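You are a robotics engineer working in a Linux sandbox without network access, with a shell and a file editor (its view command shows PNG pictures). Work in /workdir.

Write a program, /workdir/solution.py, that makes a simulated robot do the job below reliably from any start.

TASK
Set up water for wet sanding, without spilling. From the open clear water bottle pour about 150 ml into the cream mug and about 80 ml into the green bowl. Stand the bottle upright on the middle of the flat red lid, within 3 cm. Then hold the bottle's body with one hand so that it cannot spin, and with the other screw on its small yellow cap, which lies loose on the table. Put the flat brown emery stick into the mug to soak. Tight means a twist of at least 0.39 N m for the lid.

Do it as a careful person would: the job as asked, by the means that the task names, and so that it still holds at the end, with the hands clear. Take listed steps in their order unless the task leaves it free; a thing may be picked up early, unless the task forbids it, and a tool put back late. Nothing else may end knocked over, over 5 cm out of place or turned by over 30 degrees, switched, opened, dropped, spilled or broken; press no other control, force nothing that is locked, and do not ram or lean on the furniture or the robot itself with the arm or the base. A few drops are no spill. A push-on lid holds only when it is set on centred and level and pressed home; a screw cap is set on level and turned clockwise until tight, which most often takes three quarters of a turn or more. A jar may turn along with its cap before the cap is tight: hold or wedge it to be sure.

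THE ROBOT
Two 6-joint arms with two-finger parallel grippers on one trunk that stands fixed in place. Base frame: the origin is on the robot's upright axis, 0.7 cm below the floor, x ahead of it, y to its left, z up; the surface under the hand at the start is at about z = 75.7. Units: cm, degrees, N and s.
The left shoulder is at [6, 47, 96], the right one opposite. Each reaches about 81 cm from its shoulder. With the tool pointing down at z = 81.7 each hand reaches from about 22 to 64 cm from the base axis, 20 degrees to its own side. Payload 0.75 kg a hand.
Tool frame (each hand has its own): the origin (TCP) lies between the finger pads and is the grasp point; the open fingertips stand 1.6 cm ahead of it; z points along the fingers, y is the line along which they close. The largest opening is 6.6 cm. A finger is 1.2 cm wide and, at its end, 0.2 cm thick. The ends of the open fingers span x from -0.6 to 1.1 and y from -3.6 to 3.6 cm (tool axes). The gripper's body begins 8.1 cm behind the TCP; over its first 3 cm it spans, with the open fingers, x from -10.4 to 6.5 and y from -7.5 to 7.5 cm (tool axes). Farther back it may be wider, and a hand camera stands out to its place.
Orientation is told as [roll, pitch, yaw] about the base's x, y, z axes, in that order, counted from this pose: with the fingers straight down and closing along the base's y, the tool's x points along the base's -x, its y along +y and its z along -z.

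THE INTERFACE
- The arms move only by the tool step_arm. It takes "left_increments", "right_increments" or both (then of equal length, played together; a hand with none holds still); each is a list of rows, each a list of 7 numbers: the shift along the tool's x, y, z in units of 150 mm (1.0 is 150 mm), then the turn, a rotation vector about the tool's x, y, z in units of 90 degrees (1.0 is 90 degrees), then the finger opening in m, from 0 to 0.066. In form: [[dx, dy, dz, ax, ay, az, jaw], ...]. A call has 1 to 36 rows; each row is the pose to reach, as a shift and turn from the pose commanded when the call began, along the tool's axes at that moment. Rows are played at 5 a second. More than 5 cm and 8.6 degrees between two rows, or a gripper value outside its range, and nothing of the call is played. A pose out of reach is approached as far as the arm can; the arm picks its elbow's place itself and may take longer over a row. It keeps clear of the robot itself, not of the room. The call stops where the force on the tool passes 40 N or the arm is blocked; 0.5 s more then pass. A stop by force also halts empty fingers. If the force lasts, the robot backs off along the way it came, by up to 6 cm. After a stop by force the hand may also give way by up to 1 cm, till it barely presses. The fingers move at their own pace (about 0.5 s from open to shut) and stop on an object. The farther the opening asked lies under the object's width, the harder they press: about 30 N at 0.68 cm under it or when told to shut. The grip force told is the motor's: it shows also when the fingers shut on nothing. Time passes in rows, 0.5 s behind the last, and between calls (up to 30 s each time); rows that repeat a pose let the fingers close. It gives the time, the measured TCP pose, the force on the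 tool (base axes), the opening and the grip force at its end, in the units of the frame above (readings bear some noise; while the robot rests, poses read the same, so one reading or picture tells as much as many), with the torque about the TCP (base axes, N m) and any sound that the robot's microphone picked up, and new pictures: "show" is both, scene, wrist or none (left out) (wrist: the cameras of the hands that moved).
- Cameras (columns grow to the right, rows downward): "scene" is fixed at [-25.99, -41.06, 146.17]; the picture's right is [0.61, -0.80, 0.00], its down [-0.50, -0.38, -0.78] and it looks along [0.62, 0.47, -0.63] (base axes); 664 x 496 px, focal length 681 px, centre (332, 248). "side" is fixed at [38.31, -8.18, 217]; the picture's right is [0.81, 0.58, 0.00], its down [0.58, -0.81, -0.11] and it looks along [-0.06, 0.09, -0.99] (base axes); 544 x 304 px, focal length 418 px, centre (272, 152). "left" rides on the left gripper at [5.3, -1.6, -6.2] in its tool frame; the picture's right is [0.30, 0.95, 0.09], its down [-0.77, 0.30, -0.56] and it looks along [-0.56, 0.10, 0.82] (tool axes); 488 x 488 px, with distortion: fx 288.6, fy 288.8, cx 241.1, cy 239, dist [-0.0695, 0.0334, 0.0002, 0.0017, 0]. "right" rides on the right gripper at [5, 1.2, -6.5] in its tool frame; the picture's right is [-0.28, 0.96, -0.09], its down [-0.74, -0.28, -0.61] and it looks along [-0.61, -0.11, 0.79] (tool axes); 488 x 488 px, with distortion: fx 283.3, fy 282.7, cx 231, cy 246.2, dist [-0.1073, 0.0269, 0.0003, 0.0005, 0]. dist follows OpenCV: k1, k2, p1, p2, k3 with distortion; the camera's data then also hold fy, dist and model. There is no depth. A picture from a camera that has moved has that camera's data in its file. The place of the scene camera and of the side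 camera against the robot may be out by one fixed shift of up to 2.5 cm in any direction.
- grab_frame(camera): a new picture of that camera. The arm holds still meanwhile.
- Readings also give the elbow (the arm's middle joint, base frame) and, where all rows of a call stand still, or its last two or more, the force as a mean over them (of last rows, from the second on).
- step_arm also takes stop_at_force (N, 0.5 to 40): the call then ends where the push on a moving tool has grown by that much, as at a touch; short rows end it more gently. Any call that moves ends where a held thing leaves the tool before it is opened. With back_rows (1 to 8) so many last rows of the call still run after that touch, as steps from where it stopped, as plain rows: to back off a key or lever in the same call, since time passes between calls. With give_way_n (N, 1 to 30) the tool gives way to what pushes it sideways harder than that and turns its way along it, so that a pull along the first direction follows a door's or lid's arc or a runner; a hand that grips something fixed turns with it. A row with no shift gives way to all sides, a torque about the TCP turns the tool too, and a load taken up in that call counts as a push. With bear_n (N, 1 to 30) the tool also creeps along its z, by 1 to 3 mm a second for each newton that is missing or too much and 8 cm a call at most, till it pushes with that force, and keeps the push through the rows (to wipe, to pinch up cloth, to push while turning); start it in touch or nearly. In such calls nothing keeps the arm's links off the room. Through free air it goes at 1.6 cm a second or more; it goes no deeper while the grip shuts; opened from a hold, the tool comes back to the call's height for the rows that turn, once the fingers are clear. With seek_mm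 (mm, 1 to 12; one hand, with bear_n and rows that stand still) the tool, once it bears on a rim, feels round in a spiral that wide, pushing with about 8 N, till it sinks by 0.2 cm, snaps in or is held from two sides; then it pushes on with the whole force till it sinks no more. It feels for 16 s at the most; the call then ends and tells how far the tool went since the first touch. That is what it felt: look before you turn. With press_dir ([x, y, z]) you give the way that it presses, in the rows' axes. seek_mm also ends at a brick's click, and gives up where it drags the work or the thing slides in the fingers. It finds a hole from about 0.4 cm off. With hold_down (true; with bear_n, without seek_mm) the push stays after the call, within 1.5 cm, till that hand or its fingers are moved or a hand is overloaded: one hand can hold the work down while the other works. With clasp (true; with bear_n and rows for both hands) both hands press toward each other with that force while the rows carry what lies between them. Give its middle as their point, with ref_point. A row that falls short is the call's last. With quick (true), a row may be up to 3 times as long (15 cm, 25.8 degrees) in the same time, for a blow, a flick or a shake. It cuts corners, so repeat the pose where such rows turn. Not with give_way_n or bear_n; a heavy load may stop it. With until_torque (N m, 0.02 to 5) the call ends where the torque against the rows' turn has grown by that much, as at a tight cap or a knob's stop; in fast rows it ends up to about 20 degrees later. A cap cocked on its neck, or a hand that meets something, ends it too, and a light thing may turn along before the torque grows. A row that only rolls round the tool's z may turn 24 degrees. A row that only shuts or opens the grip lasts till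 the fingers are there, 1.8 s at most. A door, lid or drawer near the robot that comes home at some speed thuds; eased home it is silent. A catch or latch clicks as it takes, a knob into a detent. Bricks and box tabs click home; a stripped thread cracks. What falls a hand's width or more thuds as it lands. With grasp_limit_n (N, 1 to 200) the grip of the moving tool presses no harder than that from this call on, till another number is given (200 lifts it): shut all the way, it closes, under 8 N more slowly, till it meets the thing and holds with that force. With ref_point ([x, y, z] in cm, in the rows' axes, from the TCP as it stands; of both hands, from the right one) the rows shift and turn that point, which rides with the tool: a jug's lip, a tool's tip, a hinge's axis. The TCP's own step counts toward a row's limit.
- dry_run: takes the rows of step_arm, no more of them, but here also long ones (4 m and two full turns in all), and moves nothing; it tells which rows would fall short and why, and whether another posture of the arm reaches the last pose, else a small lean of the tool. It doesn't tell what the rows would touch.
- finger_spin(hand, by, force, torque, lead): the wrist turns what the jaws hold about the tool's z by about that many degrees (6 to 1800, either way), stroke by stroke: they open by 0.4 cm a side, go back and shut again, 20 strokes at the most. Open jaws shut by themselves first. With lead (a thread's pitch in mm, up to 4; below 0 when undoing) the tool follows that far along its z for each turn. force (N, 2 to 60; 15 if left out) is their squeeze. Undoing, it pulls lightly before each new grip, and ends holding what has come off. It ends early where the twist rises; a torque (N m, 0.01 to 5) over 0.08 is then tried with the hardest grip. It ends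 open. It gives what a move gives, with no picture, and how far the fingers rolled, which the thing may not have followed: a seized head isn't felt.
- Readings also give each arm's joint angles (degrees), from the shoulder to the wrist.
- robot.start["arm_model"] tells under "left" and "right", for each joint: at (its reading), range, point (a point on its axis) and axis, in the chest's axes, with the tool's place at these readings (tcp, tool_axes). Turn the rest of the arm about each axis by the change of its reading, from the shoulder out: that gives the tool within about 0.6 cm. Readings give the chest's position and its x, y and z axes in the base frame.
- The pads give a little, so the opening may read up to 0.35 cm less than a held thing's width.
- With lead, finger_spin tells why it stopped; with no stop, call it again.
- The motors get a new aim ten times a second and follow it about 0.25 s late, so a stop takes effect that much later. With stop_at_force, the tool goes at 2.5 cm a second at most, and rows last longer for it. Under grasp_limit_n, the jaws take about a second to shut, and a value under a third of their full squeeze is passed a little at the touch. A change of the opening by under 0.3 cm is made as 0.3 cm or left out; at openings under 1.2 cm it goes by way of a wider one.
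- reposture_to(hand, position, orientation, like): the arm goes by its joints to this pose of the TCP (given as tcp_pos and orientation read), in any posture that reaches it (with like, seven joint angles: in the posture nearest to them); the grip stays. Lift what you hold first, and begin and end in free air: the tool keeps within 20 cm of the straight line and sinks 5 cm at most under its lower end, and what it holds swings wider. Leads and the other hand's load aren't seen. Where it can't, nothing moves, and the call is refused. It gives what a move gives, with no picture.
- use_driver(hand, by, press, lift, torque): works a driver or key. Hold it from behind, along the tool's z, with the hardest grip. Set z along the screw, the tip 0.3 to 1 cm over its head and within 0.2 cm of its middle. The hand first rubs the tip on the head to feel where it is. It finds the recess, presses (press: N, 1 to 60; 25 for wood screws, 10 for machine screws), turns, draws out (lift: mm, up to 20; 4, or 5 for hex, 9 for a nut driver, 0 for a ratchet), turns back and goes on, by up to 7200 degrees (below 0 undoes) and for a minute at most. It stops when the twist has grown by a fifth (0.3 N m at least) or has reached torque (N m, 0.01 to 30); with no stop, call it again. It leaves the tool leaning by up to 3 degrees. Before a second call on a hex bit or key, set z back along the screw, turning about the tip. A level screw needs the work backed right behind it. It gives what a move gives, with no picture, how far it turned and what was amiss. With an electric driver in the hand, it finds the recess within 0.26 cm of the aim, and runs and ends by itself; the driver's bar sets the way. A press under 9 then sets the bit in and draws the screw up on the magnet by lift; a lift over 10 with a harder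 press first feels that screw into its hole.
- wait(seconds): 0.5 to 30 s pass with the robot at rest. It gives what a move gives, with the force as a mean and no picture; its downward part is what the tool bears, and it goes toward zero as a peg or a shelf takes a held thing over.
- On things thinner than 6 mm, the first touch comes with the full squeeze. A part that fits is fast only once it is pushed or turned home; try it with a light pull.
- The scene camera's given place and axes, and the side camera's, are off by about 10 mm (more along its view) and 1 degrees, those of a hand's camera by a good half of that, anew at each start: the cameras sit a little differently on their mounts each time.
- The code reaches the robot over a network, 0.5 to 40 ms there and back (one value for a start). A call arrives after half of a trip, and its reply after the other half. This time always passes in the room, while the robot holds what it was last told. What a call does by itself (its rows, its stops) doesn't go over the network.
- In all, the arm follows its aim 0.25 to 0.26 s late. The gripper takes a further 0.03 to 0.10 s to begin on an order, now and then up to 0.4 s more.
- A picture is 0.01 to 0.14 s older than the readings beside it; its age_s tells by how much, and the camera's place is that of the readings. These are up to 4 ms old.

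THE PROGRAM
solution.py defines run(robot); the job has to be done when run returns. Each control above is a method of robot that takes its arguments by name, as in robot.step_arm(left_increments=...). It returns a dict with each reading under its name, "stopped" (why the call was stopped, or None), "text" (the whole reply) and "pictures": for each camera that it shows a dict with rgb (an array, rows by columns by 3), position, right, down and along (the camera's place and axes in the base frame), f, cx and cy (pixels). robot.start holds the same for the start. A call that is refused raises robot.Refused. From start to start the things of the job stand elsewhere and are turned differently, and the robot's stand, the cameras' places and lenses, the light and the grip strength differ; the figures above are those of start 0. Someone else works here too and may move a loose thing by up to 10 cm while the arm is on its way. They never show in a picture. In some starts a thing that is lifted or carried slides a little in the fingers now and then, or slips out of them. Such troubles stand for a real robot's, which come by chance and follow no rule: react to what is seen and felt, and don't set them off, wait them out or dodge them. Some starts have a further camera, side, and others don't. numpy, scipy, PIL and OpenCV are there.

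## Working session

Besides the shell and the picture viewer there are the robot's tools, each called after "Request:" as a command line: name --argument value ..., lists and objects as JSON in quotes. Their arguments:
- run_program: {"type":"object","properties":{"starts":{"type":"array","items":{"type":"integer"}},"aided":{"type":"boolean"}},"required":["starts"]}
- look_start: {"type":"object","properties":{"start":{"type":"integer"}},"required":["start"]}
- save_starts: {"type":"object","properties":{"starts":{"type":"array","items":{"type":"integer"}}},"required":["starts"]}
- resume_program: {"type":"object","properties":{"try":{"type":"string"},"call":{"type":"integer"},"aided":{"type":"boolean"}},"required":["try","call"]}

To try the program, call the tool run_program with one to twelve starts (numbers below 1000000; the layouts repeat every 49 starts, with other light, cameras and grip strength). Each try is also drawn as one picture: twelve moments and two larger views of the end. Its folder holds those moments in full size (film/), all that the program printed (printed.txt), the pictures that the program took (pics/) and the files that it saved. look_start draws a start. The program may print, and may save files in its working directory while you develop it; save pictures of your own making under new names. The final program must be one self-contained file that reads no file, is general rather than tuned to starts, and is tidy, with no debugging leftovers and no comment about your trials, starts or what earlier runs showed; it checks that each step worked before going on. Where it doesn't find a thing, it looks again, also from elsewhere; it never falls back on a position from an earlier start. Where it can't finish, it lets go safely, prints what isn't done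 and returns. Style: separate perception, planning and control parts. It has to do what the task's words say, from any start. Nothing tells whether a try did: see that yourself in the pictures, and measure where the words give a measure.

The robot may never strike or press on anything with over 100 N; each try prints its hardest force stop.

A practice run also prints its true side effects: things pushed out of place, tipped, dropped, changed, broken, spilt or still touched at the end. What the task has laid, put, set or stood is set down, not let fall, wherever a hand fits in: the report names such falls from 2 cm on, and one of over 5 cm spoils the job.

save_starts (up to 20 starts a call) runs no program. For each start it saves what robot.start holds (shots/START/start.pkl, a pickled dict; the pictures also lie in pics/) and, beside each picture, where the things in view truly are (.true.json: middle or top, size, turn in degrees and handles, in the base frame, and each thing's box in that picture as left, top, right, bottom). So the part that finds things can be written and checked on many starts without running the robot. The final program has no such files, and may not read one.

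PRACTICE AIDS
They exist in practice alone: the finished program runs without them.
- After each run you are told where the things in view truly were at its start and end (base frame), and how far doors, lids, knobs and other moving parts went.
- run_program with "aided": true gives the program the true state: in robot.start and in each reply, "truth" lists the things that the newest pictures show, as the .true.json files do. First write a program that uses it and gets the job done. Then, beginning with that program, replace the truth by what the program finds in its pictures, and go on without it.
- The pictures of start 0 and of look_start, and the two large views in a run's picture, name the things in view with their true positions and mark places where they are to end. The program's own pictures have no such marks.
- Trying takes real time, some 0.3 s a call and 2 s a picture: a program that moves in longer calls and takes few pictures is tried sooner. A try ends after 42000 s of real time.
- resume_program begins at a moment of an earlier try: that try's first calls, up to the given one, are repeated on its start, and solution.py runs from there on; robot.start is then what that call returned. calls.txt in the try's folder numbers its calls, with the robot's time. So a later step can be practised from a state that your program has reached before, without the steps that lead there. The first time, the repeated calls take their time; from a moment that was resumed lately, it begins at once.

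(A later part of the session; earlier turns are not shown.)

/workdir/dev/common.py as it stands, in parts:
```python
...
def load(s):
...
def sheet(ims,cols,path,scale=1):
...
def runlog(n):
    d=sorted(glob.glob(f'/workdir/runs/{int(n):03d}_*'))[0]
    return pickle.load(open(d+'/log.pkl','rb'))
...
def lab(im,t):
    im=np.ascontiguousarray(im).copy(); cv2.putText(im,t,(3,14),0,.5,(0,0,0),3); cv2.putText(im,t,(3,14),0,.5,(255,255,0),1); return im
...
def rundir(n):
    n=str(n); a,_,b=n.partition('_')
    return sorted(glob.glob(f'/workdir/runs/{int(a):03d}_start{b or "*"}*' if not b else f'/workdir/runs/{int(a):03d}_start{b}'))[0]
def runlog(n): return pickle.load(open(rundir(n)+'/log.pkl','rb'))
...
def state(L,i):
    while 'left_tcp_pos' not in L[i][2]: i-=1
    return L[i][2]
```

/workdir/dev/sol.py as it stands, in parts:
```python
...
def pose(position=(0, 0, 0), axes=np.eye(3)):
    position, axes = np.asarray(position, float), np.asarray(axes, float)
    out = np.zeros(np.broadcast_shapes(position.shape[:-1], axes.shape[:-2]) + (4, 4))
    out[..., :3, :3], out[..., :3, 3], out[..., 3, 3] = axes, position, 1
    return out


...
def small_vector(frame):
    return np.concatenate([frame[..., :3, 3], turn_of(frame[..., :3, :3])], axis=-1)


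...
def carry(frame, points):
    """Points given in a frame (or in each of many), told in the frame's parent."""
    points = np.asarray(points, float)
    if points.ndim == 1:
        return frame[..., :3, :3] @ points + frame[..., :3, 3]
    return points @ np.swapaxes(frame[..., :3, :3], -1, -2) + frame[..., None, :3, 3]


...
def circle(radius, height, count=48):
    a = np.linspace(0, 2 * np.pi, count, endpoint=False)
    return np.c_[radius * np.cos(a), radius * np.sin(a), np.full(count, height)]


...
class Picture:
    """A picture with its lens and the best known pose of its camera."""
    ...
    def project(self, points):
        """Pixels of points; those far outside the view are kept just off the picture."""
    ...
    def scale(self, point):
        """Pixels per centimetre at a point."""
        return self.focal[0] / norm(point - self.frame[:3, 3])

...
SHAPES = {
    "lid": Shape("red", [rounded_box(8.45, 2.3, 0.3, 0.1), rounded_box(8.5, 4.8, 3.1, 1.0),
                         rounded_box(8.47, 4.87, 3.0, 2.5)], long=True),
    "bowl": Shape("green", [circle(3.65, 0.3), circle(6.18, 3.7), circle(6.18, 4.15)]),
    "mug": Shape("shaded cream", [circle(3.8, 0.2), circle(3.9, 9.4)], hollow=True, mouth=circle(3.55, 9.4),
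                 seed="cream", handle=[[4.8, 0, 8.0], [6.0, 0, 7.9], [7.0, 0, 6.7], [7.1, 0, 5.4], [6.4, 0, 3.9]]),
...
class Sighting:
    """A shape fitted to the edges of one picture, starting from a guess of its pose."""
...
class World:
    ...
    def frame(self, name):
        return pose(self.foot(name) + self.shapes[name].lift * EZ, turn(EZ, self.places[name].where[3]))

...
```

```bash
cd /workdir/dev; cat harness.py f5.py common.py mk.sh mq.sh ed.py
```

```text
# ================================================================ DEV HARNESS
import pickle,time,traceback,functools
np.set_printoptions(suppress=True,precision=2,linewidth=200)
class Spy:
    def __init__(s,robot):
        s.r=robot; s.start=robot.start; s.Refused=robot.Refused; s.log=[('start',{},robot.start)]; s.truth={}; s.stack=[]; s.upd(robot.start); s.clock=0; s.notes=[]
    def upd(s,o):
        s.clock=o.get('clock',getattr(s,'__dict__').get('clock',0))
        for t in o.get('truth') or []:
            n=t['name']
            if n=='lid': n='cap' if t['size'][0]<6 else 'lid'
            n={'water bottle':'bottle','emery stick':'stick'}.get(n,n)
            if n=='bowl' and n in s.truth and norm(np.subtract(t['centre'],s.truth[n]['centre']))>11: continue
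            s.truth[n]=t
    def __getattr__(s,name):
        def f(**k):
            t=time.time(); o=getattr(s.r,name)(**k); s.log.append((name,dict(k,tag='/'.join(s.stack),real=time.time()-t),o)); s.upd(o)
            if o.get('stopped'): say('STOP',o['stopped'][:200])
            ex=[l for l in o.get('text','').split('\n') if not l.startswith(('left_','right_','clock','chest','stopped','left joints','right joints','stops so far')) and l.strip()]
            if name!='grab_frame' and ex and not all(l.startswith(('played','all ','waited')) for l in ex): say('TEXT',name,ex)
            return o
        return f
def say(*a): print(f'[{len(SPY.log)-1} t={SPY.clock:.0f}]'+' '*len(SPY.stack),*a)
def true_foot(n):
    t=SPY.truth.get(n)
    if not t: return np.full(3,np.nan)
    c=np.array([*t['centre'][:2],t['foot_top_z'][0]])
    return c-1.9*turn(EZ,t['yaw'])@EX if n=='mug' else c
def short(v):
    if isinstance(v,Plan): return f'Plan({v.cost:.1f} {v.side} #{v.index} {v.joints[-1].round() if v.side else ""})'
    if isinstance(v,Limb): return v.side
    if isinstance(v,(str,int,bool,np.bool_)) or v is None: return str(v)
    if isinstance(v,float): return f'{v:.2f}'
    if isinstance(v,tuple): return '('+','.join(map(short,v))+')'
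    if isinstance(v,np.ndarray): return str(v[:3,3].round(1) if v.shape==(4,4) else v.round(1) if v.size<7 else '#')
    return '.'
def trace(cls,name,after=None,before=True):
    g=getattr(cls,name,None)
    if g is None: return
    @functools.wraps(g)
    def f(self,*a,**k):
        d=f"{getattr(self,'side','')[:1]} {name}({', '.join(map(short,a))})"
        if before: say(d)
        SPY.stack.append(name+''.join(':'+x for x in a if isinstance(x,str))); t=time.process_time()
        try: r=g(self,*a,**k)
        except Exception as e:
            SPY.stack.pop(); say(d,'RAISED',repr(e)[:150]); raise
        SPY.stack.pop(); t=time.process_time()-t
        if after or r is not None: say(d,'->',short(r),after(self,*a) if after else '',f'cpu {t:.1f}' if t>1 else '')
        return r
    setattr(cls,name,f)
def arm_state(a): return f"q={a.joints.round()} F={a.reading('wrist_force')} jaw={a.opening} {a.reading('finger_force')}"
def world_state(j,*a):
    W=j.world; new=list(W.newest.values()); out=[]
    for n in W.places:
        s=''.join(f'{s.picture.source[:2]}{s.cover*10:.0f}' for s in W.places[n].sightings if s.picture in new)
        out.append(f"{n} {(W.foot(n)-true_foot(n) if SPY.truth else W.foot(n)).round(1)} {s}")
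    SPY.notes.append((len(SPY.log)-1,dict(errors=W.errors.copy(),table=W.table_height,places={n:m.where.copy() for n,m in W.places.items()},frames={k:p.frame.copy() for k,p in W.newest.items()},cloths=dict(W.cloths),mounts={k:W.mount(k) for k in W.mounts},grips={k:(a.load,a.grip) for k,a in j.arms.items()},tools={k:a.tool for k,a in j.arms.items()},handles=dict(W.handles))))
    if a and isinstance(a[0],Limb): out.append(f'slack {small_vector(W.arm_errors(a[0].side)[2])}')
    return '; '.join(out)
trace(Arm,'travel',lambda s,g:f'dq={(s.joints-g).round(1)} '+arm_state(s),False)
trace(Arm,'line',lambda s,*T:f'err={s.tool[:3,3]-T[-1][:3,3]} {turn_of(s.tool[:3,:3]@T[-1][:3,:3].T).round(1)} '+arm_state(s),False)
trace(Arm,'set_jaw',lambda s,*T:arm_state(s),False)
for n_ in ('survey','glance','find'): trace(Worker,n_,world_state,n_!='glance')
for n_ in ('reach','let_go','pick_up','lower','take','bring'): trace(Worker,n_)
for n_ in ('pour','stand_bottle','set_cap','screw_cap','soak_stick'): trace(Job,n_)
trace(Job,'stroke',lambda s,a,*r:arm_state(a),False)
trace(Worker,'grasp',lambda s,a,n:f'grip {a.grip[:3,3]}',False)
def dump():
    pickle.dump(SPY.log,open('log.pkl','wb')); pickle.dump(SPY.notes,open('notes.pkl','wb'))
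def save_world(j,name):
    W=copy.copy(j.world); W.marks=[]; W.fingers=[]; W.slack={}; W.newest={}; W.places={n:Mark(n,m.where) for n,m in W.places.items()}
    pickle.dump({k:v for k,v in vars(W).items() if k not in('kinematics','places')}|{'places':{n:m.where for n,m in W.places.items()}},open(name,'wb'))
real_run=globals().get('run')
def main(robot): real_run(robot)
def run(robot):
    global SPY
    SPY=Spy(robot); t=time.time()
    try: main(SPY)
    except Exception: print(traceback.format_exc())
    dump(); print('REAL',round(time.time()-t),'CPU',round(time.process_time()),'SIM',SPY.clock); print(' '*1500+'.')

def tip(self,arm,vessel,at):
    W=self.world; t0=LIP_WAYS[vessel][0,0]; a,b={'mug':(71,85),'bowl':(79,90)}[vessel]
    arm.line(at(t0)); self.glance(arm.other,vessel,False)
    arm.line(*at(np.linspace(t0,a,6)),pace=1.2)
    for t in np.arange(a+1,b+.1,1):
        arm.play(arm.follow(at([t])),False); self.pictures(arm.other.side); say('tilt',t,angle_between(arm.held[:3,2],EZ),SPY.truth['bottle'].get('tilt'))
    arm.play(arm.follow(at(np.linspace(b-4,t0,8)))); self.glance(arm.other,vessel,False); self.glance(arm,vessel,False)
    arm.call('wait',seconds=2); self.glance(arm.other,vessel,False)
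Job.tip=tip
import pickle, json, glob, numpy as np, cv2
def load(s):
    st=pickle.load(open(f'/workdir/shots/{s}/start.pkl','rb'))
    tr={}
    other={}
    for f in glob.glob(f'/workdir/shots/{s}/pics/*.true.json'):
        for t in json.load(open(f))['things']:
            n=t['name']
            if n=='lid': n='cap' if t['size'][0]<6 else 'lid'
            n={'water bottle':'bottle','emery stick':'stick'}.get(n,n)
            if n=='bowl' and n in tr and tr[n]['centre'][0]<t['centre'][0]-3: continue
            if n in('cap','lid','bottle','stick','mug','bowl'): tr[n]=t
            else: other[(n,tuple(t['centre']))]=t
    return st,tr,list(other.values())
def sheet(ims,cols,path,scale=1):
    h=max(i.shape[0] for i in ims); w=max(i.shape[1] for i in ims)
    rows=(len(ims)+cols-1)//cols
    S=np.zeros((rows*h,cols*w,3),np.uint8)
    for k,i in enumerate(ims):
        if i.ndim==2: i=np.dstack([i]*3)
        S[k//cols*h:k//cols*h+i.shape[0],k%cols*w:k%cols*w+i.shape[1]]=i
    if scale!=1: S=cv2.resize(S,None,fx=scale,fy=scale,interpolation=cv2.INTER_AREA if scale<1 else cv2.INTER_CUBIC)
    cv2.imwrite(path,S[:,:,::-1])
def runlog(n):
    d=sorted(glob.glob(f'/workdir/runs/{int(n):03d}_*'))[0]
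    return pickle.load(open(d+'/log.pkl','rb'))
def pics(L,cams=None,tags=None):
    out=[]
    for i,(n,k,o) in enumerate(L):
        for c,p in (o.get('pictures') or {}).items():
            if (cams is None or c in cams) and (tags is None or k.get('tag') in tags or i in tags): out.append((i,k.get('tag'),c,p))
    return out
def lab(im,t):
    im=np.ascontiguousarray(im).copy(); cv2.putText(im,t,(3,14),0,.5,(0,0,0),3); cv2.putText(im,t,(3,14),0,.5,(255,255,0),1); return im
def truth(o):
    T={}
    for t in o.get('truth') or []:
        n=t['name']
        if n=='lid': n='cap' if t['size'][0]<6 else 'lid'
        T[{'water bottle':'bottle','emery stick':'stick'}.get(n,n)]=t
    return T
from scipy.spatial.transform import Rotation as Rot
from scipy.optimize import least_squares
np.set_printoptions(suppress=True,precision=2,linewidth=200)
class Cam:
    def __init__(s,p):
        s.p=np.array(p['position'],float); s.R=Rot.from_matrix(np.array([p['right'],p['down'],p['along']]).T).as_matrix()
        s.f=np.array([p['f'],p.get('fy',p['f'])]); s.c=np.array([p['cx'],p['cy']]); s.d=np.array(p.get('dist',np.zeros(5)),float); s.rgb=p['rgb']
    def moved(s,x):
        import copy; c=copy.copy(s); c.p=s.p+x[:3]; c.R=Rot.from_rotvec(x[3:6],degrees=True).as_matrix()@s.R; return c
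    def proj(s,P):
        Q=(np.asarray(P,float)-s.p)@s.R; x=Q[...,0]/Q[...,2]; y=Q[...,1]/Q[...,2]; r=x*x+y*y; k1,k2,p1,p2,k3=s.d
        g=1+k1*r+k2*r*r+k3*r**3
        return np.stack([x*g+2*p1*x*y+p2*(r+2*x*x),y*g+p1*(r+2*y*y)+2*p2*x*y],-1)*s.f+s.c
    def ray(s,uv):
        K=np.array([[s.f[0],0,s.c[0]],[0,s.f[1],s.c[1]],[0,0,1]])
        n=cv2.undistortPoints(np.asarray(uv,float).reshape(-1,1,2),K,s.d).reshape(-1,2)
        d=np.c_[n,np.ones(len(n))]@s.R.T; return d/np.linalg.norm(d,axis=1)[:,None]
def corners(t):
    c=np.array(t['centre']); c[2]=np.mean(t['foot_top_z']); S=np.array([[a,b,d] for a in(-1,1) for b in(-1,1) for d in (-1,1)])*np.array(t['size'])/2
    return c+S@Rot.from_euler('z',t['yaw'],degrees=True).as_matrix().T
def circle(c,r,n=60,R=np.eye(3)):
    a=np.linspace(0,2*np.pi,n,endpoint=False); return np.asarray(c)+np.c_[r*np.cos(a),r*np.sin(a),0*a]@R.T
def truecam(s,c):
    st=pickle.load(open(f'/workdir/shots/{s}/start.pkl','rb')); C=Cam(st['pictures'][c]); H,W=C.rgb.shape[:2]
    T=[t for t in json.load(open(f'/workdir/shots/{s}/pics/000_{c}.true.json'))['things'] if 'box' in t and t.get('tilt')==0]
    def res(x):
        r=[]
        for t in T:
            u=C.moved(x).proj(corners(t)); b=np.r_[u.min(0),u.max(0)]; B=np.array(t['box'])
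            ok=(B>0)&(B<np.array([W,H,W,H])-1); r+=list((b-B)[ok])
        return np.r_[r,x*0.1]
    f=least_squares(res,np.zeros(6),loss='soft_l1')
    return C,f.x,np.sqrt(np.mean(f.fun**2)),len(f.fun)-6
def mugc(t):
    a=np.radians(t['yaw']); return np.array(t['centre'][:2])-1.9*np.array([np.cos(a),np.sin(a)])
def rrect(a,b,r,n=12):
    P=[]
    for k,(sx,sy) in enumerate([(1,1),(-1,1),(-1,-1),(1,-1)]):
        t=np.linspace(0,np.pi/2,n)+k*np.pi/2; P.append(np.c_[sx*(a-r)+r*np.cos(t),sy*(b-r)+r*np.sin(t),0*t])
    return np.vstack(P)
def curves(t):
    n=t['name']; c=np.array(t['centre']); z0,z1=t['foot_top_z']; R=Rot.from_euler('z',t['yaw'],degrees=True).as_matrix()
    at=lambda z:np.array([c[0],c[1],z])
    if n=='water bottle': return [circle(at(z0),2.8),circle(at(z0+6.5),3.2),circle(at(z0+12.3),3.2),circle(at(z0+19.6),1.6),circle(at(z1),1.3)]
    if n=='mug':
        m=mugc(t); return [circle([*m,z0],3.8),circle([*m,z1],3.9),np.array([at(z0+5.5)+R@[5.8,.5,0],at(z0+5.5)+R@[5.8,-.5,0]])]
    if n=='bowl': return [circle(at(z1),6.2),circle(at(z0),3.5)]
    if n=='lid' and t['size'][0]<6: return [circle(at(z0),1.6),circle(at(z1),1.6)]
    if n=='lid': return [at(z)+rrect(8.5,4.9,2.5)@R.T for z in (z0,z1)]
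    if n=='emery stick': return [at(z)+rrect(8,.9,.01)@R.T for z in (z0,z1)]
    return [corners0(t)]
corners0=corners
def corners(t):
    P=np.vstack(curves(t)); lo,hi=P.min(0),P.max(0)
    return np.array([[a,b,d] for a in(lo[0],hi[0]) for b in(lo[1],hi[1]) for d in (lo[2],hi[2])])
def draw(im,C,cs,col=(0,255,255),k=1,closed=True):
    for P in cs:
        if ((P-C.p)@C.R[:,2]).min()<1: continue
        u=(C.proj(P)+0.5)*k-0.5
        if np.abs(u).max()<5000: cv2.polylines(im,[np.round(u*16).astype(np.int32)],closed,col,1,cv2.LINE_AA,4)
    return im
def up(im,k): return cv2.resize(im,None,fx=k,fy=k,interpolation=cv2.INTER_CUBIC)
def rundir(n):
    n=str(n); a,_,b=n.partition('_')
    return sorted(glob.glob(f'/workdir/runs/{int(a):03d}_start{b or "*"}*' if not b else f'/workdir/runs/{int(a):03d}_start{b}'))[0]
def runlog(n): return pickle.load(open(rundir(n)+'/log.pkl','rb'))
from xlib import rpy2R
def toolcam(o,h,p=None):
    C=Cam(p or o['pictures'][h]); R=rpy2R(o[h+'_orientation']); t=np.array(o[h+'_tcp_pos'])
    C.p=R.T@(C.p-t); C.R=R.T@C.R; return C
def state(L,i):
    while 'left_tcp_pos' not in L[i][2]: i-=1
    return L[i][2]
#!/bin/sh
cat /workdir/src/*.py > /workdir/dev/sol.py
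[ -n "$1" ] && cat /workdir/dev/sol.py /workdir/dev/harness.py /workdir/dev/$1.py > /workdir/solution.py
exit 0
Q=1 python3 mock.py "$@" 2>&1 | grep -v '^ *$' | sed 's/<run_path>.Failed//; s/ pics [0-9]*//' | cut -c1-200
class F:
    def __init__(s,n):
        import glob; s.p=glob.glob(f'/workdir/src/{n}*')[0]; s.s=open(s.p).read()
    def __enter__(s): return s
    def __exit__(s,t,*a):
        if t is None: open(s.p,'w').write(s.s)
    def __call__(s,a,b,n=1):
        assert s.s.count(a)>=1,('missing',a)
        assert n==0 or s.s.count(a)==n,('count',s.s.count(a),a)
        s.s=s.s.replace(a,b)
    def span(s,a,z,b):
        i=s.s.index(a); j=s.s.index(z,i+1) if z else len(s.s); s.s=s.s[:i]+b+s.s[j:]
```

```bash
cd /workdir/dev; cat mock.py; grep -n "tilt" ../runs/017_start52/printed.txt | cut -c1-110
```

```text
# a kinematic stand-in for the robot with flat-coloured pictures, to test the program's logic offline
import sys,warnings,os,io,contextlib,time; warnings.simplefilter('ignore')
os.environ['OPENBLAS_NUM_THREADS']='1'
import numpy as np,cv2
from common import load,mugc
from sol import Kinematics,pose,turn,EZ,EX,EY,inv,norm,carry,circle,rounded_box,small_pose,read_joints,read_tool,Picture,Rotation,TOOL_DOWN,SHAPES,angle_between,heading,FINGER_EDGES
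cv2.setNumThreads(1)
class Refused(Exception): pass
W={'bottle':5.7,'cap':3.0,'stick':1.7}
class Mock:
    Refused=Refused
    def __init__(s,n,trouble=0):
        st,tr,_=load(n); s.st=st; s.rng=np.random.default_rng(n+1000*trouble); s.trouble=trouble; s.clock=0; s.K={h:Kinematics(h,st) for h in('left','right')}
        s.q={h:read_joints(st,h) for h in s.K}; s.qc=dict(s.q); s.cmd={h:s.K[h].forward(s.q[h]) for h in s.K}; s.jaw={h:6.6 for h in s.K}; s.held={}
        s.z=tr['bottle']['foot_top_z'][0]; tr.setdefault('cap',dict(centre=[40,-50],yaw=0))
        s.T={k:pose([*(mugc(t) if k=='mug' else t['centre'][:2]),s.z],turn(EZ,t['yaw']+180*(k=='stick'))) for k,t in tr.items()}
        s.P={c:Picture(c,d,st) for c,d in st['pictures'].items()}; s.M={c:(inv(read_tool(st,c)) if c in s.K else np.eye(4))@p.frame for c,p in s.P.items()}
        s.ml={'bottle':s.rng.uniform(350,440),'mug':0,'bowl':0,'spill':0}; s.twist=0; s.on=False; s.events=[]; s.npic=0
        s.start=dict(st,**s.reply(list(s.P)))
    def tool(s,h): return s.K[h].forward(s.q[h])
    def reply(s,cams=(),stopped=None,text=''):
        o=dict(clock=s.clock,stopped=stopped,text=text or stopped or '',pictures={c:s.render(c) for c in cams})
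        for h in s.K:
            T=s.tool(h); o.update({h+'_tcp_pos':T[:3,3],h+'_orientation':Rotation.from_matrix(T[:3,:3]@TOOL_DOWN).as_euler('xyz',degrees=True),h+'_wrist_force':[0,0,0],h+'_torque':[0,0,0],h+'_opening':s.jaw[h],h+'_finger_force':15*(h in s.held),h+'_joint angles':np.insert(s.q[h],2,0).round(1)})
        o['truth']=[dict(name={'cap':'lid'}.get(k,k),size=[3 if k=='cap' else 9],centre=T[:3,3]+(k=='mug')*1.9*T[:3,0],foot_top_z=[round(T[2,3],1)]*2,yaw=round(heading(T[:3,0])),tilt=round(angle_between(T[:3,2],EZ))) for k,T in s.T.items()]
        return o
    def render(s,c):
        s.npic+=1; p=s.P[c]; p.frame=(s.tool(c) if c in s.K else np.eye(4))@s.M[c]; im=np.full(np.multiply(p.rgb.shape,[3,3,1]),205,np.uint8); L=[]; eye=p.frame[:3,3]
        def add(T,pts,col,bias=0): L.append((norm(carry(T,[0,0,2])-eye)+bias,carry(T,pts),col))
        T=s.T; body=lambda n:SHAPES[n].points+SHAPES[n].lift*EZ
        add(T['lid'],body('lid'),(190,50,50),30); add(T['bowl'],body('bowl'),(70,160,90),10); add(T['cap'],body('cap'),(215,190,40),-4*(T['cap'][2,3]>s.z+5))
        add(T['mug'],body('mug'),(150,140,115)); add(T['mug'],circle(3.9,9.4),(215,205,180),-.001); add(T['mug'],circle(3.55,9.4),(100,92,75),-.002)
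        add(T['mug'],[[x,y,z] for x in(4.2,7.6) for y in(-.5,.5) for z in(3.5,8.4)],(190,180,150),.5)
        for (a,b),col in(((-8,1.5),(70,50,40)),((1.5,8),(160,120,80))): add(T['stick'],[[x,y,z] for x in(a,b) for y in(-.88,.88) for z in(0,.9)],col)
        B=T['bottle']; e=carry(inv(B),eye); a0=heading(e)
        for lo,hi,col in((6.05,6.6,(90,170,110)),(6.6,11.45,(200,200,200)),(11.45,12.1,(90,170,110))):
            half=np.degrees(np.arccos(min(2.9/norm(e[:2]),1))); A=np.linspace(-half,half,13)+a0
            for u,v in zip(A,A[1:]): add(B@pose(9*EZ),[turn(EZ,w)@[2.9,0,z-9] for w in(u,v) for z in(lo,hi)],col)
        add(B@pose(19*EZ),body('bottle')-19*EZ,(205,185,70))
        if c in s.K:
            for sg in(1,-1): add(s.tool(c),(np.vstack([FINGER_EDGES.reshape(-1,3),[[-2.4,.6,-4.5],[-2.4,2.5,-4]]])+EY*s.jaw[c]/2)*[1,sg,1],(30,30,30),-50 if s.held.get(c,[0])[0]!='cap' else 9)
        for _,P,col in sorted(L,key=lambda l:-l[0]):
            loc=carry(inv(p.frame),P)
            if (loc[:,2]>norm(loc[:,:2],axis=1)/1.9).mean()>.5: cv2.fillConvexPoly(im,cv2.convexHull(((p.project(P)*3+1)*16).astype(np.int32)),col,cv2.LINE_8,4)
        F=p.frame; return dict(s.st['pictures'][c],rgb=cv2.GaussianBlur(cv2.resize(im,None,fx=1/3,fy=1/3,interpolation=cv2.INTER_AREA),(0,0),.5),position=F[:3,3],right=F[:3,0],down=F[:3,1],along=F[:3,2])
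    def grab_frame(s,camera): s.clock+=.2; return s.reply([camera])
    def wait(s,seconds):
        for _ in range(int(seconds*5)): s.tick()
        return s.reply()
    def tick(s):
        s.clock+=.2; B=s.T['bottle']; t=angle_between(B[:3,2],EZ); over=s.ml['bottle']-np.interp(t,[60,70,75,80,85,90,100],[480,440,400,330,240,140,20])
        if over>0:
            lip=carry(B,[0,0,21.3]); v=next((v for v,r in(('mug',3),('bowl',5)) if norm((lip-s.T[v][:3,3])[:2])<r),'spill'); s.ml[v]+=over*.08; s.ml['bottle']-=over*.08
    def drop(s,h):
        n,_=s.held.pop(h); T=s.T[n]; mid=T[:3,3]; B=s.T['bottle']; z=s.z
        if n=='stick' and norm((carry(T,[-8,0,0])-s.T['mug'][:3,3])[:2])<3.3 and T[2,0]>.7: s.events.append('soak'); return
        if n=='bottle' and norm((mid-s.T['lid'][:3,3])[:2])<4: z+=2.3
        if n=='cap' and norm((mid-B[:3,3])[:2])<.35: z=B[2,3]+20.7; mid=np.r_[B[:2,3],mid[2]]; s.on=True
        if mid[2]-z>1.5: s.events.append(f'fall {n} {mid[2]-z:.0f}')
        s.T[n]=pose([*mid[:2],z],turn(EZ,heading(T[:3,0])))
    def between(s,h):
        T=s.tool(h)
        for n,tip,lo,hi in(('cap',1.1,[-1,-1,-.1],[1,1,1.7]),('stick',1.1,[-8,-1,-.2],[8,1,1.4]),('bottle',0,[-1.5,-1.5,2],[1.5,1.5,15])):
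            p=carry(inv(s.T[n])@T,[0,0,tip])
            if (p>lo).all() and (p<hi).all(): return n
    def step_arm(s,show=None,**k):
        for h in s.K:
            R=np.array(k.get(h+'_increments',[])); C=s.cmd[h]; prev=C
            if len(R)>36: raise Refused('rows')
            for r in R:
                T=C@small_pose(r[:6]*np.repeat([15,90],3)); D=inv(prev)@T; prev=T
                if norm(D[:3,3])>5 or np.degrees(Rotation.from_matrix(D[:3,:3]).magnitude())>(8.6 if r[:5].any() else 24) or not 0<=r[6]<=.066: raise Refused('long row')
            for r in R:
                s.cmd[h]=C@small_pose(r[:6]*np.repeat([15,90],3)); Q=[s.K[h].inverse(s.cmd[h],b) for b in(1,-1)]; q=min(Q,key=lambda q:np.abs(q-s.qc[h]).sum())
                if s.K[h].margin(q)<-2 or np.abs(q-s.qc[h]).max()>100:
                    if 'reach' not in s.events: s.events.append('reach')
                    if np.isnan(q).any(): continue
                s.qc[h]=q; f=np.array([.1,.9,.4,.1,.25,.1]); t=q+[0,.9+.7*(s.held.get(h,[0])[0]=='bottle'),.35,0,0,0]; s.q[h]=np.clip(s.q[h],t-f,t+f); j=r[6]*100
                if h in s.held:
                    n,g=s.held[h]
                    if j>W[n]: s.drop(h)
                    else:
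                        s.T[n]=s.tool(h)@g; T=s.T[n]
                        if n!='stick' and T[2,2]>.99:
                            d=norm((T-s.T['bottle'])[:2,3]); z=s.z+2.3*(norm((T-s.T['lid'])[:2,3])<4)+(n=='cap')*(20.7 if d<.22 else 21.25 if d<2.5 else 0)
                            if T[2,3]<z:
                                t=s.tool(h); t[2,3]+=z-T[2,3]; s.q[h]=s.K[h].inverse(t,np.sign(q[4])); T[2,3]=z
                        if s.trouble and s.z+3<T[2,3]<s.z+6 and T[2,2]>.9 and s.rng.random()<.1 and not any(e.startswith('slip '+n) for e in s.events):
                            s.events.append('slip '+n)
                            if n=='bottle': s.held[h]=(n,g@pose(-2*EZ))
                            else: s.drop(h); s.jaw[h]=0; s.cmd[h]=s.tool(h); return s.reply(stopped='the held thing left the tool; the commanded pose is now the measured one')
                if h not in s.held:
                    n=s.between(h); s.jaw[h]=j
                    if n and j<W[n] and s.on and n!='stick':
                        s.jaw[h]=W[n]
                        if n=='cap' and 'until_torque' in k:
                            s.twist+=R[0,5]*90
                            if s.twist>260:
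                                if 'tight' not in s.events: s.events.append('tight' if 5.7 in s.jaw.values() else 'unheld')
                                s.cmd[h]=s.tool(h); return s.reply(stopped='the torque grew by the amount asked; the commanded pose is now the measured one')
                    elif n and j<W[n]: s.held[h]=(n,inv(s.tool(h))@s.T[n]); s.jaw[h]=W[n]
                s.tick()
                if s.trouble and s.clock>40 and s.rng.random()<.004:
                    n=s.rng.choice(list(s.T)); T=s.T[n]@pose([*s.rng.uniform(-7,7,2),0],turn(EZ,s.rng.uniform(-30,30)))
                    if T[2,3]<s.z+.1 and T[0,3]>25 and all(norm((T-U)[:2,3])>12 for m,U in s.T.items() if m!=n) and all(norm((s.T[n]-U)[:2,3])>5 for m,U in s.T.items() if m!=n) and all(norm((s.tool(a)-s.T[n])[:3,3])>22 for a in s.K): s.T[n]=T; s.events.append(f'moved {n}@{s.clock:.0f}')
        s.tick(); s.tick(); return s.reply([h for h in s.K if h+'_increments' in k] if show=='wrist' else [])
    def finger_spin(s,hand,by,**k):
        s.clock+=8; s.jaw[hand]=3.8; text=f'rolled {by} degrees'
        if s.between(hand)=='cap':
            s.twist+=abs(by)
            if s.twist>300: s.events.append('tight' if s.held else 'unheld'); text='the twist reached 0.55 N m'
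        return s.reply(text=text)
def once(n,trouble=0):
    import runpy
    os.makedirs(f'/tmp/m/{n}',exist_ok=True); os.chdir(f'/tmp/m/{n}'); R=Mock(n,trouble); t=time.time(); G=runpy.run_path(SRC); G['run'].__globals__['dump']=lambda:0
    with open('printed.txt','w') as f, contextlib.redirect_stdout(f): G['run'](R)
    txt=open('printed.txt').read().strip(' .\n').split('\n'); bad=[l[:130] for l in txt if l.startswith(('Not done','<run_path>')) or 'Error' in l[:25]]
    if os.environ.get('Q') and not bad and R.events[-1:]==['soak'] and set(R.events)<={'soak','tight'} and R.ml['spill']<1 and 'RAISED' not in ''.join(txt): return f'{n}:{R.clock:.0f}'
    return f"{n} sim {R.clock:.0f} cpu {time.time()-t:.0f} pics {R.npic} ml {R.ml['mug']:.0f}/{R.ml['bowl']:.0f}/{R.ml['spill']:.0f} lid {norm((R.T['bottle']-R.T['lid'])[:2,3]):.1f} {','.join(R.events)} {bad or ''}"
SRC='/workdir/solution.py'
if __name__=='__main__':
    import shutil; from multiprocessing import Pool; from functools import partial
    SRC=f'/tmp/sol_{os.getpid()}.py'; shutil.copy('/workdir/solution.py',SRC)
    with Pool(2,maxtasksperchild=1) as P:
        for r in P.imap(partial(once,trouble=int(sys.argv[2]) if len(sys.argv)>2 else 0),eval(sys.argv[1])): print(r if len(r)<9 else '\n'+r+'\n',end=' ',flush=True)
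43:[52 t=114]  tilt 72.0 72.22183673473558 71
44:[54 t=115]  tilt 73.0 73.16229592418966 72
45:[56 t=116]  tilt 74.0 73.90937323211342 73
46:[58 t=117]  tilt 75.0 75.22694123160188 74
47:[60 t=118]  tilt 76.0 75.8450709002124 75
48:[62 t=119]  tilt 77.0 76.93253519334561 76
49:[64 t=120]  tilt 78.0 78.16330922768873 77
50:[66 t=121]  tilt 79.0 78.92189710671718 78
51:[68 t=122]  tilt 80.0 80.30896977441621 79
52:[70 t=123]  tilt 81.0 81.12596224361518 80
53:[72 t=124]  tilt 82.0 82.11139762647933 81
54:[74 t=125]  tilt 83.0 83.6003794141564 83
55:[76 t=126]  tilt 84.0 83.87385919890049 83
56:[78 t=127]  tilt 85.0 85.17681683642569 84
97:[116 t=202]  tilt 80.0 80.17595394528304 80
98:[118 t=203]  tilt 81.0 81.13693266376163 81
99:[120 t=204]  tilt 82.0 82.20337475604096 82
100:[122 t=205]  tilt 83.0 83.18631495647091 83
101:[124 t=206]  tilt 84.0 84.0940536961237 84
102:[126 t=207]  tilt 85.0 85.25693454485152 85
103:[128 t=208]  tilt 86.0 86.09133582048476 86
104:[130 t=209]  tilt 87.0 87.21895013933495 87
105:[132 t=210]  tilt 88.0 88.3668224945622 88
106:[134 t=210]  tilt 89.0 89.40373889841221 89
107:[136 t=211]  tilt 90.0 90.34133789820933 90
```

```bash
cd /workdir/dev; cat > w1.py <<'EOF'
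from common import *
import sol as S, pickle
def pours(run):
    L=runlog(run); N=dict(pickle.load(open(rundir(run)+'/notes.pkl','rb')))
    out={}
    for v in ('mug','bowl'):
        idx=[i for i,(n,k,o) in enumerate(L) if n=='grab_frame' and k['tag']=='pour:'+v]
        if not idx: continue
        side=L[idx[0]][1]['camera']
        allidx=[i for i,(n,k,o) in enumerate(L) if n=='grab_frame' and k['tag'] in ('pour:'+v,f'pour:{v}/glance:{v}') and k['camera']==side]
        note=N[max(i for i in N if i<idx[0])]
        P=[]
        for i in allidx:
            p=S.Picture(side,L[i][2]['pictures'][side],state(L,i),note['cloths'][side]); p.frame=note['frames'][side]; p.i=i; p.clock=state(L,i)['clock']; p.state=state(L,i); P.append(p)
        w=note['places'][v]
        out[v]=(P,np.array([w[0],w[1],note['table']+w[2]]),note)
    return out
def crop(p,foot,v,size=240):
    c=foot+[0,0,{'mug':7,'bowl':3}[v]]; u=p.project(c); r=p.scale(c)*{'mug':6,'bowl':7.5}[v]
    M=np.array([[size/2/r,0,size/2-u[0]*size/2/r],[0,size/2/r,size/2-u[1]*size/2/r]])
    return cv2.warpAffine(p.rgb,M,(size,size),flags=cv2.INTER_CUBIC),M
if __name__=='__main__':
  for v in ('mug','bowl'):
    ims=[]
    for r in ('17_52','17_62','17_68','17_77'):
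        P,foot,note=pours(r)[v]
        d=P[0].frame[:3,3]-foot-[0,0,{'mug':9.5,'bowl':4.2}[v]]; print(r,v,len(P),np.linalg.norm(d),np.degrees(np.arcsin(d[2]/np.linalg.norm(d))))
        for k in (1,-10,-7,-5,-3,-1): ims.append(lab(crop(P[k],foot,v)[0],f'{r} {k}'))
    sheet(ims,6,f'/tmp/w_{v}.png')
EOF
sh mk.sh; python3 w1.py
```

```text
17_52 mug 18 21.69675891106465 56.38408282696503
17_62 mug 18 22.130532599683757 56.294755752234195
17_68 mug 18 61.92198889161312 43.886971947580776
17_77 mug 18 22.069180999105377 56.12768719555866
17_52 bowl 15 22.258503174308483 56.47698659581588
17_62 bowl 15 22.154788890933908 56.45338223232933
17_68 bowl 15 26.42528745463931 50.080303540704705
17_77 bowl 15 26.19013651608791 50.36166408515836
```

View /tmp/w_mug.png

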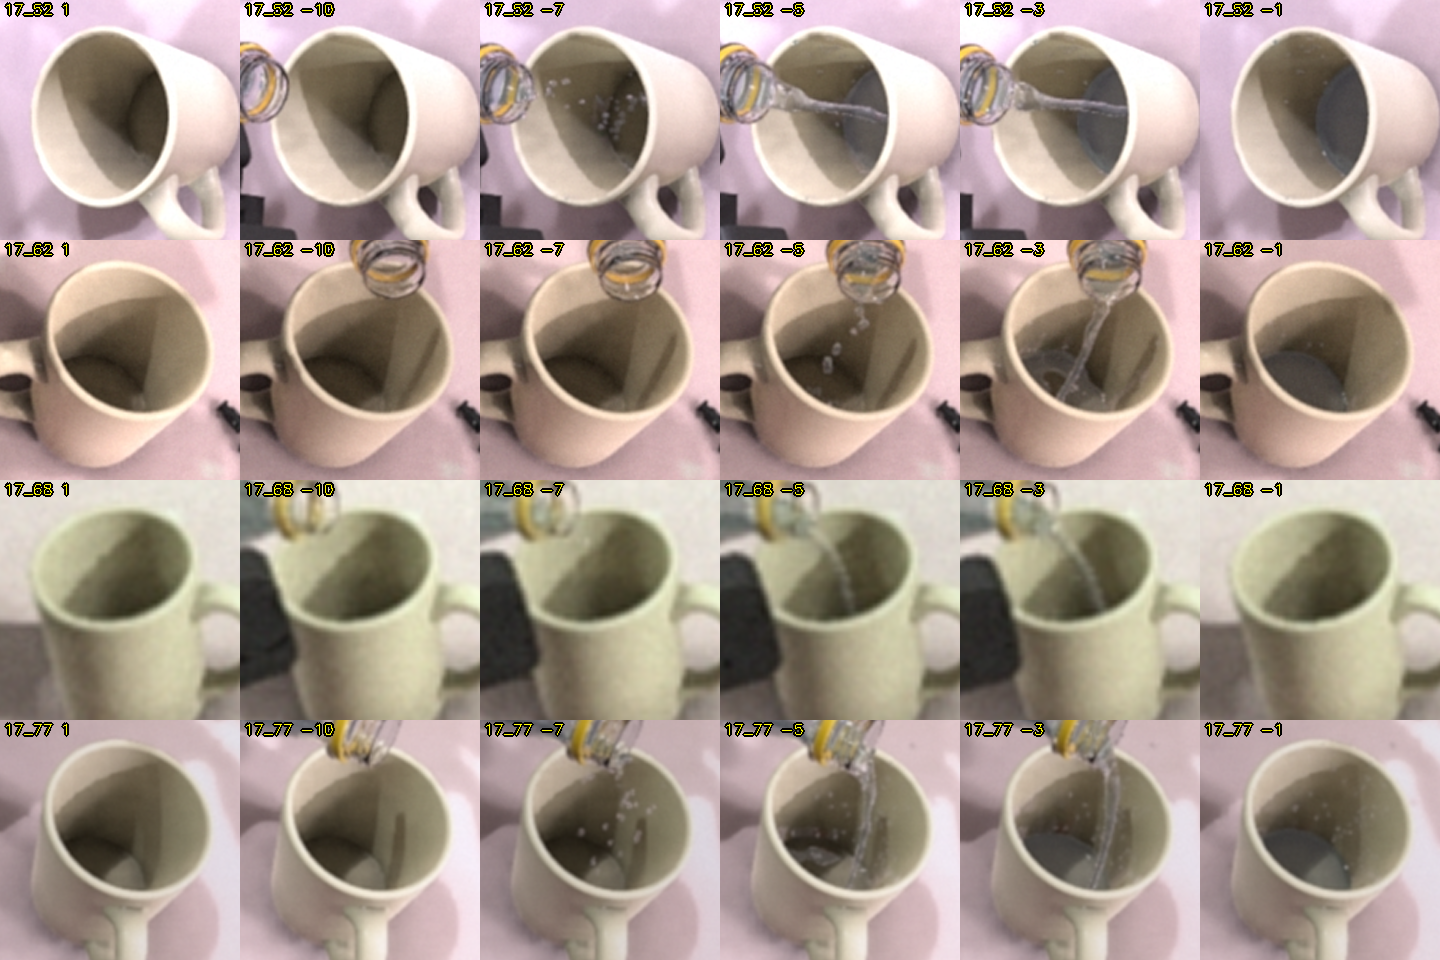

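View /tmp/w_bowl.png

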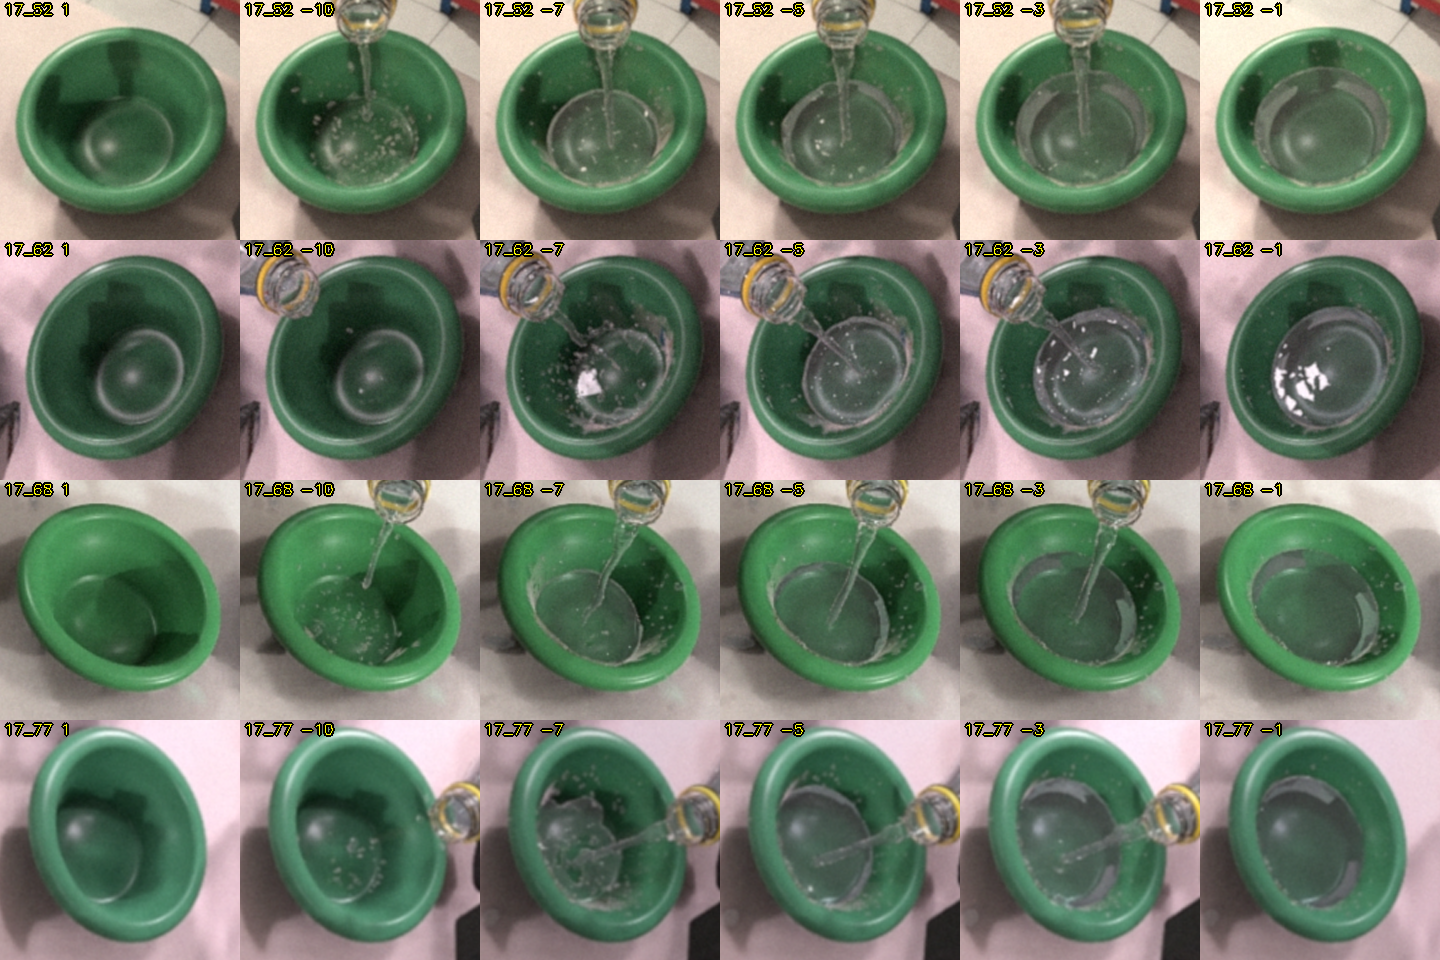

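```bash
cd /workdir/dev; cat > w2.py <<'EOF'
from w1 import *
ims=[]
for v in ('mug','bowl'):
    for r in ('17_52','17_62','17_77'):
        P,foot,note=pours(r)[v]; p=P[-1]; sh=S.SHAPES[v]
        g=S.pose(foot+sh.lift*S.EZ); s=S.Sighting(p,sh,g,8); print(r,v,s.fit,s.cover,S.small_vector(np.linalg.inv(g)@s.frame))
        for q in P[::3]:
            s2=S.Sighting(q,sh,g,8); print('    ',round(s2.fit,2),S.small_vector(np.linalg.inv(g)@s2.frame), q.joints)
        im,M=crop(p,foot,v,480); F=s.frame@S.pose(-sh.lift*S.EZ)
        for rr,h in {'mug':[(3.55,9.4),(3.9,9.4),(3.8,.2),(3.45,2),(3.45,3)],'bowl':[(5.1,4.1),(6.18,3.9),(3.6,1.5),(4,2)]}[v]:
            u=p.project(S.carry(F,S.circle(rr,h,60)))@M[:,:2].T+M[:,2]
            for a in u: cv2.circle(im,tuple((a*16).astype(int)),12,(255,0,0) if h in(2,) else (0,255,255),-1,cv2.LINE_AA,4)
        ims.append(im)
sheet(ims,3,'/tmp/a.png')
EOF
python3 w2.py
```

```text
17_52 mug 0.676056338028169 0.676056338028169 [-0.01 -0.02  0.06  0.89  0.66  0.  ]
     0.69 [-0.01 -0.    0.03  0.82  0.55  0.  ] [  52.2   21.9   86.9   19.8   28.1 -155.4]
     0.7 [-0.03 -0.04  0.12  0.9   0.54  0.  ] [  52.1   21.9   86.9   19.8   28.1 -155.5]
     0.67 [-0.02 -0.05  0.17  0.94  0.49  0.  ] [  52.1   21.9   86.9   19.8   28.1 -155.5]
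     0.7 [-0.02 -0.02  0.09  0.9   0.47  0.  ] [  52.1   21.9   86.9   19.8   28.1 -155.5]
     0.66 [-0.01 -0.02  0.09  0.87  0.45  0.  ] [  52.1   21.9   86.9   19.8   28.1 -155.5]
     0.65 [-0.    0.03 -0.06  0.73  0.5   0.  ] [  52.1   21.9   86.9   19.8   28.1 -155.5]
17_62 mug 0.8285714285714286 0.8285714285714286 [-0.02 -0.    0.01  0.53  0.01 -0.  ]
     0.77 [-0.03 -0.03  0.09  0.27  0.23  0.  ] [  55.7   44.5   59.8 -150.9  -26.1  -66.6]
     0.71 [-0.02 -0.01  0.01  0.41  0.04  0.  ] [  55.7   44.5   59.8 -151.   -26.1  -66.6]
     0.73 [-0.03 -0.02  0.05  0.44 -0.04  0.  ] [  55.7   44.5   59.8 -151.   -26.1  -66.6]
     0.71 [-0.03 -0.02  0.06  0.49 -0.04  0.  ] [  55.7   44.5   59.8 -151.   -26.1  -66.6]
     0.7 [-0.03 -0.01  0.06  0.47 -0.08  0.  ] [  55.7   44.5   59.8 -151.   -26.1  -66.6]
     0.79 [-0.05 -0.03  0.06  0.43  0.03  0.  ] [  55.7   44.5   59.8 -151.   -26.1  -66.6]
17_77 mug 0.8028169014084507 0.8028169014084507 [ 0.   -0.01  0.02 -0.28 -0.1  -0.  ]
     0.8 [ 0.04  0.02 -0.04 -0.03 -0.3   0.  ] [ 76.   30.7  80.1 129.5 -26.   22.2]
     0.69 [-0.02 -0.02  0.02 -0.31  0.02 -0.  ] [ 76.   30.7  80.2 129.4 -26.   22.3]
     0.73 [ 0.02  0.02 -0.    0.   -0.21 -0.  ] [ 76.   30.7  80.2 129.4 -26.   22.3]
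     0.75 [-0.01 -0.01  0.02 -0.31 -0.04 -0.  ] [ 76.   30.7  80.2 129.4 -26.   22.3]
     0.68 [-0.01 -0.01  0.04 -0.16 -0.06  0.  ] [ 76.   30.7  80.2 129.4 -26.   22.3]
     0.7 [-0.01  0.    0.05 -0.08 -0.14 -0.  ] [ 76.   30.7  80.2 129.4 -26.   22.3]
17_52 bowl 0.9166666666666666 0.9166666666666666 [ 0.04 -0.03 -0.02 -0.43 -0.49  0.  ]
     0.98 [ 0.01  0.08 -0.15 -0.22 -0.81  0.  ] [ 65.   41.1  69.6 131.3 -26.9  39.5]
     0.88 [ 0.01 -0.01 -0.01 -0.26 -0.69 -0.  ] [ 65.1  41.1  69.8 130.8 -27.   40. ]
     0.88 [ 0.01 -0.01 -0.01 -0.28 -0.54  0.  ] [ 65.1  41.1  69.8 130.8 -27.   40. ]
     0.96 [ 0.02 -0.02 -0.01 -0.23 -0.59  0.  ] [ 65.1  41.1  69.8 130.8 -27.   40. ]
     0.94 [ 0.01 -0.02 -0.   -0.37 -0.73 -0.  ] [ 65.1  41.1  69.8 130.8 -27.   40. ]
17_62 bowl 0.8958333333333334 0.8958333333333334 [ 0.04  0.   -0.03 -0.32 -0.3  -0.  ]
     0.98 [ 0.03 -0.01 -0.02 -0.29 -0.31 -0.  ] [ 64.5  45.1  70.3 128.6 -22.4  15.2]
     0.79 [ 0.02  0.   -0.   -0.09 -0.19  0.  ] [ 64.5  45.1  70.3 128.6 -22.4  15.2]
     0.81 [ 0.01  0.01 -0.01  0.07 -0.05  0.  ] [ 64.5  45.1  70.3 128.6 -22.4  15.2]
     0.75 [ 0.07  0.   -0.06 -0.5  -0.3   0.  ] [ 64.5  45.1  70.3 128.6 -22.4  15.2]
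     0.75 [ 0.03  0.01 -0.02 -0.31  0.08  0.  ] [ 64.5  45.1  70.3 128.6 -22.4  15.2]
17_77 bowl 0.9375 0.9375 [-0.   -0.01  0.   -0.37 -0.1  -0.  ]
     0.98 [-0.01 -0.    0.01 -0.38 -0.15  0.  ] [  57.7   38.8   71.4   -3.    23.9 -143.4]
     0.92 [-0.01 -0.01 -0.   -0.51 -0.12  0.  ] [  57.7   38.8   71.4   -3.    23.9 -143.5]
     0.9 [-0.   -0.    0.01 -0.37 -0.13  0.  ] [  57.7   38.8   71.4   -3.    23.9 -143.5]
     0.88 [-0.01 -0.01 -0.   -0.37 -0.11 -0.  ] [  57.7   38.8   71.4   -3.    23.9 -143.5]
     0.94 [-0.   -0.01 -0.   -0.31 -0.09  0.  ] [  57.7   38.8   71.4   -3.    23.9 -143.5]
```

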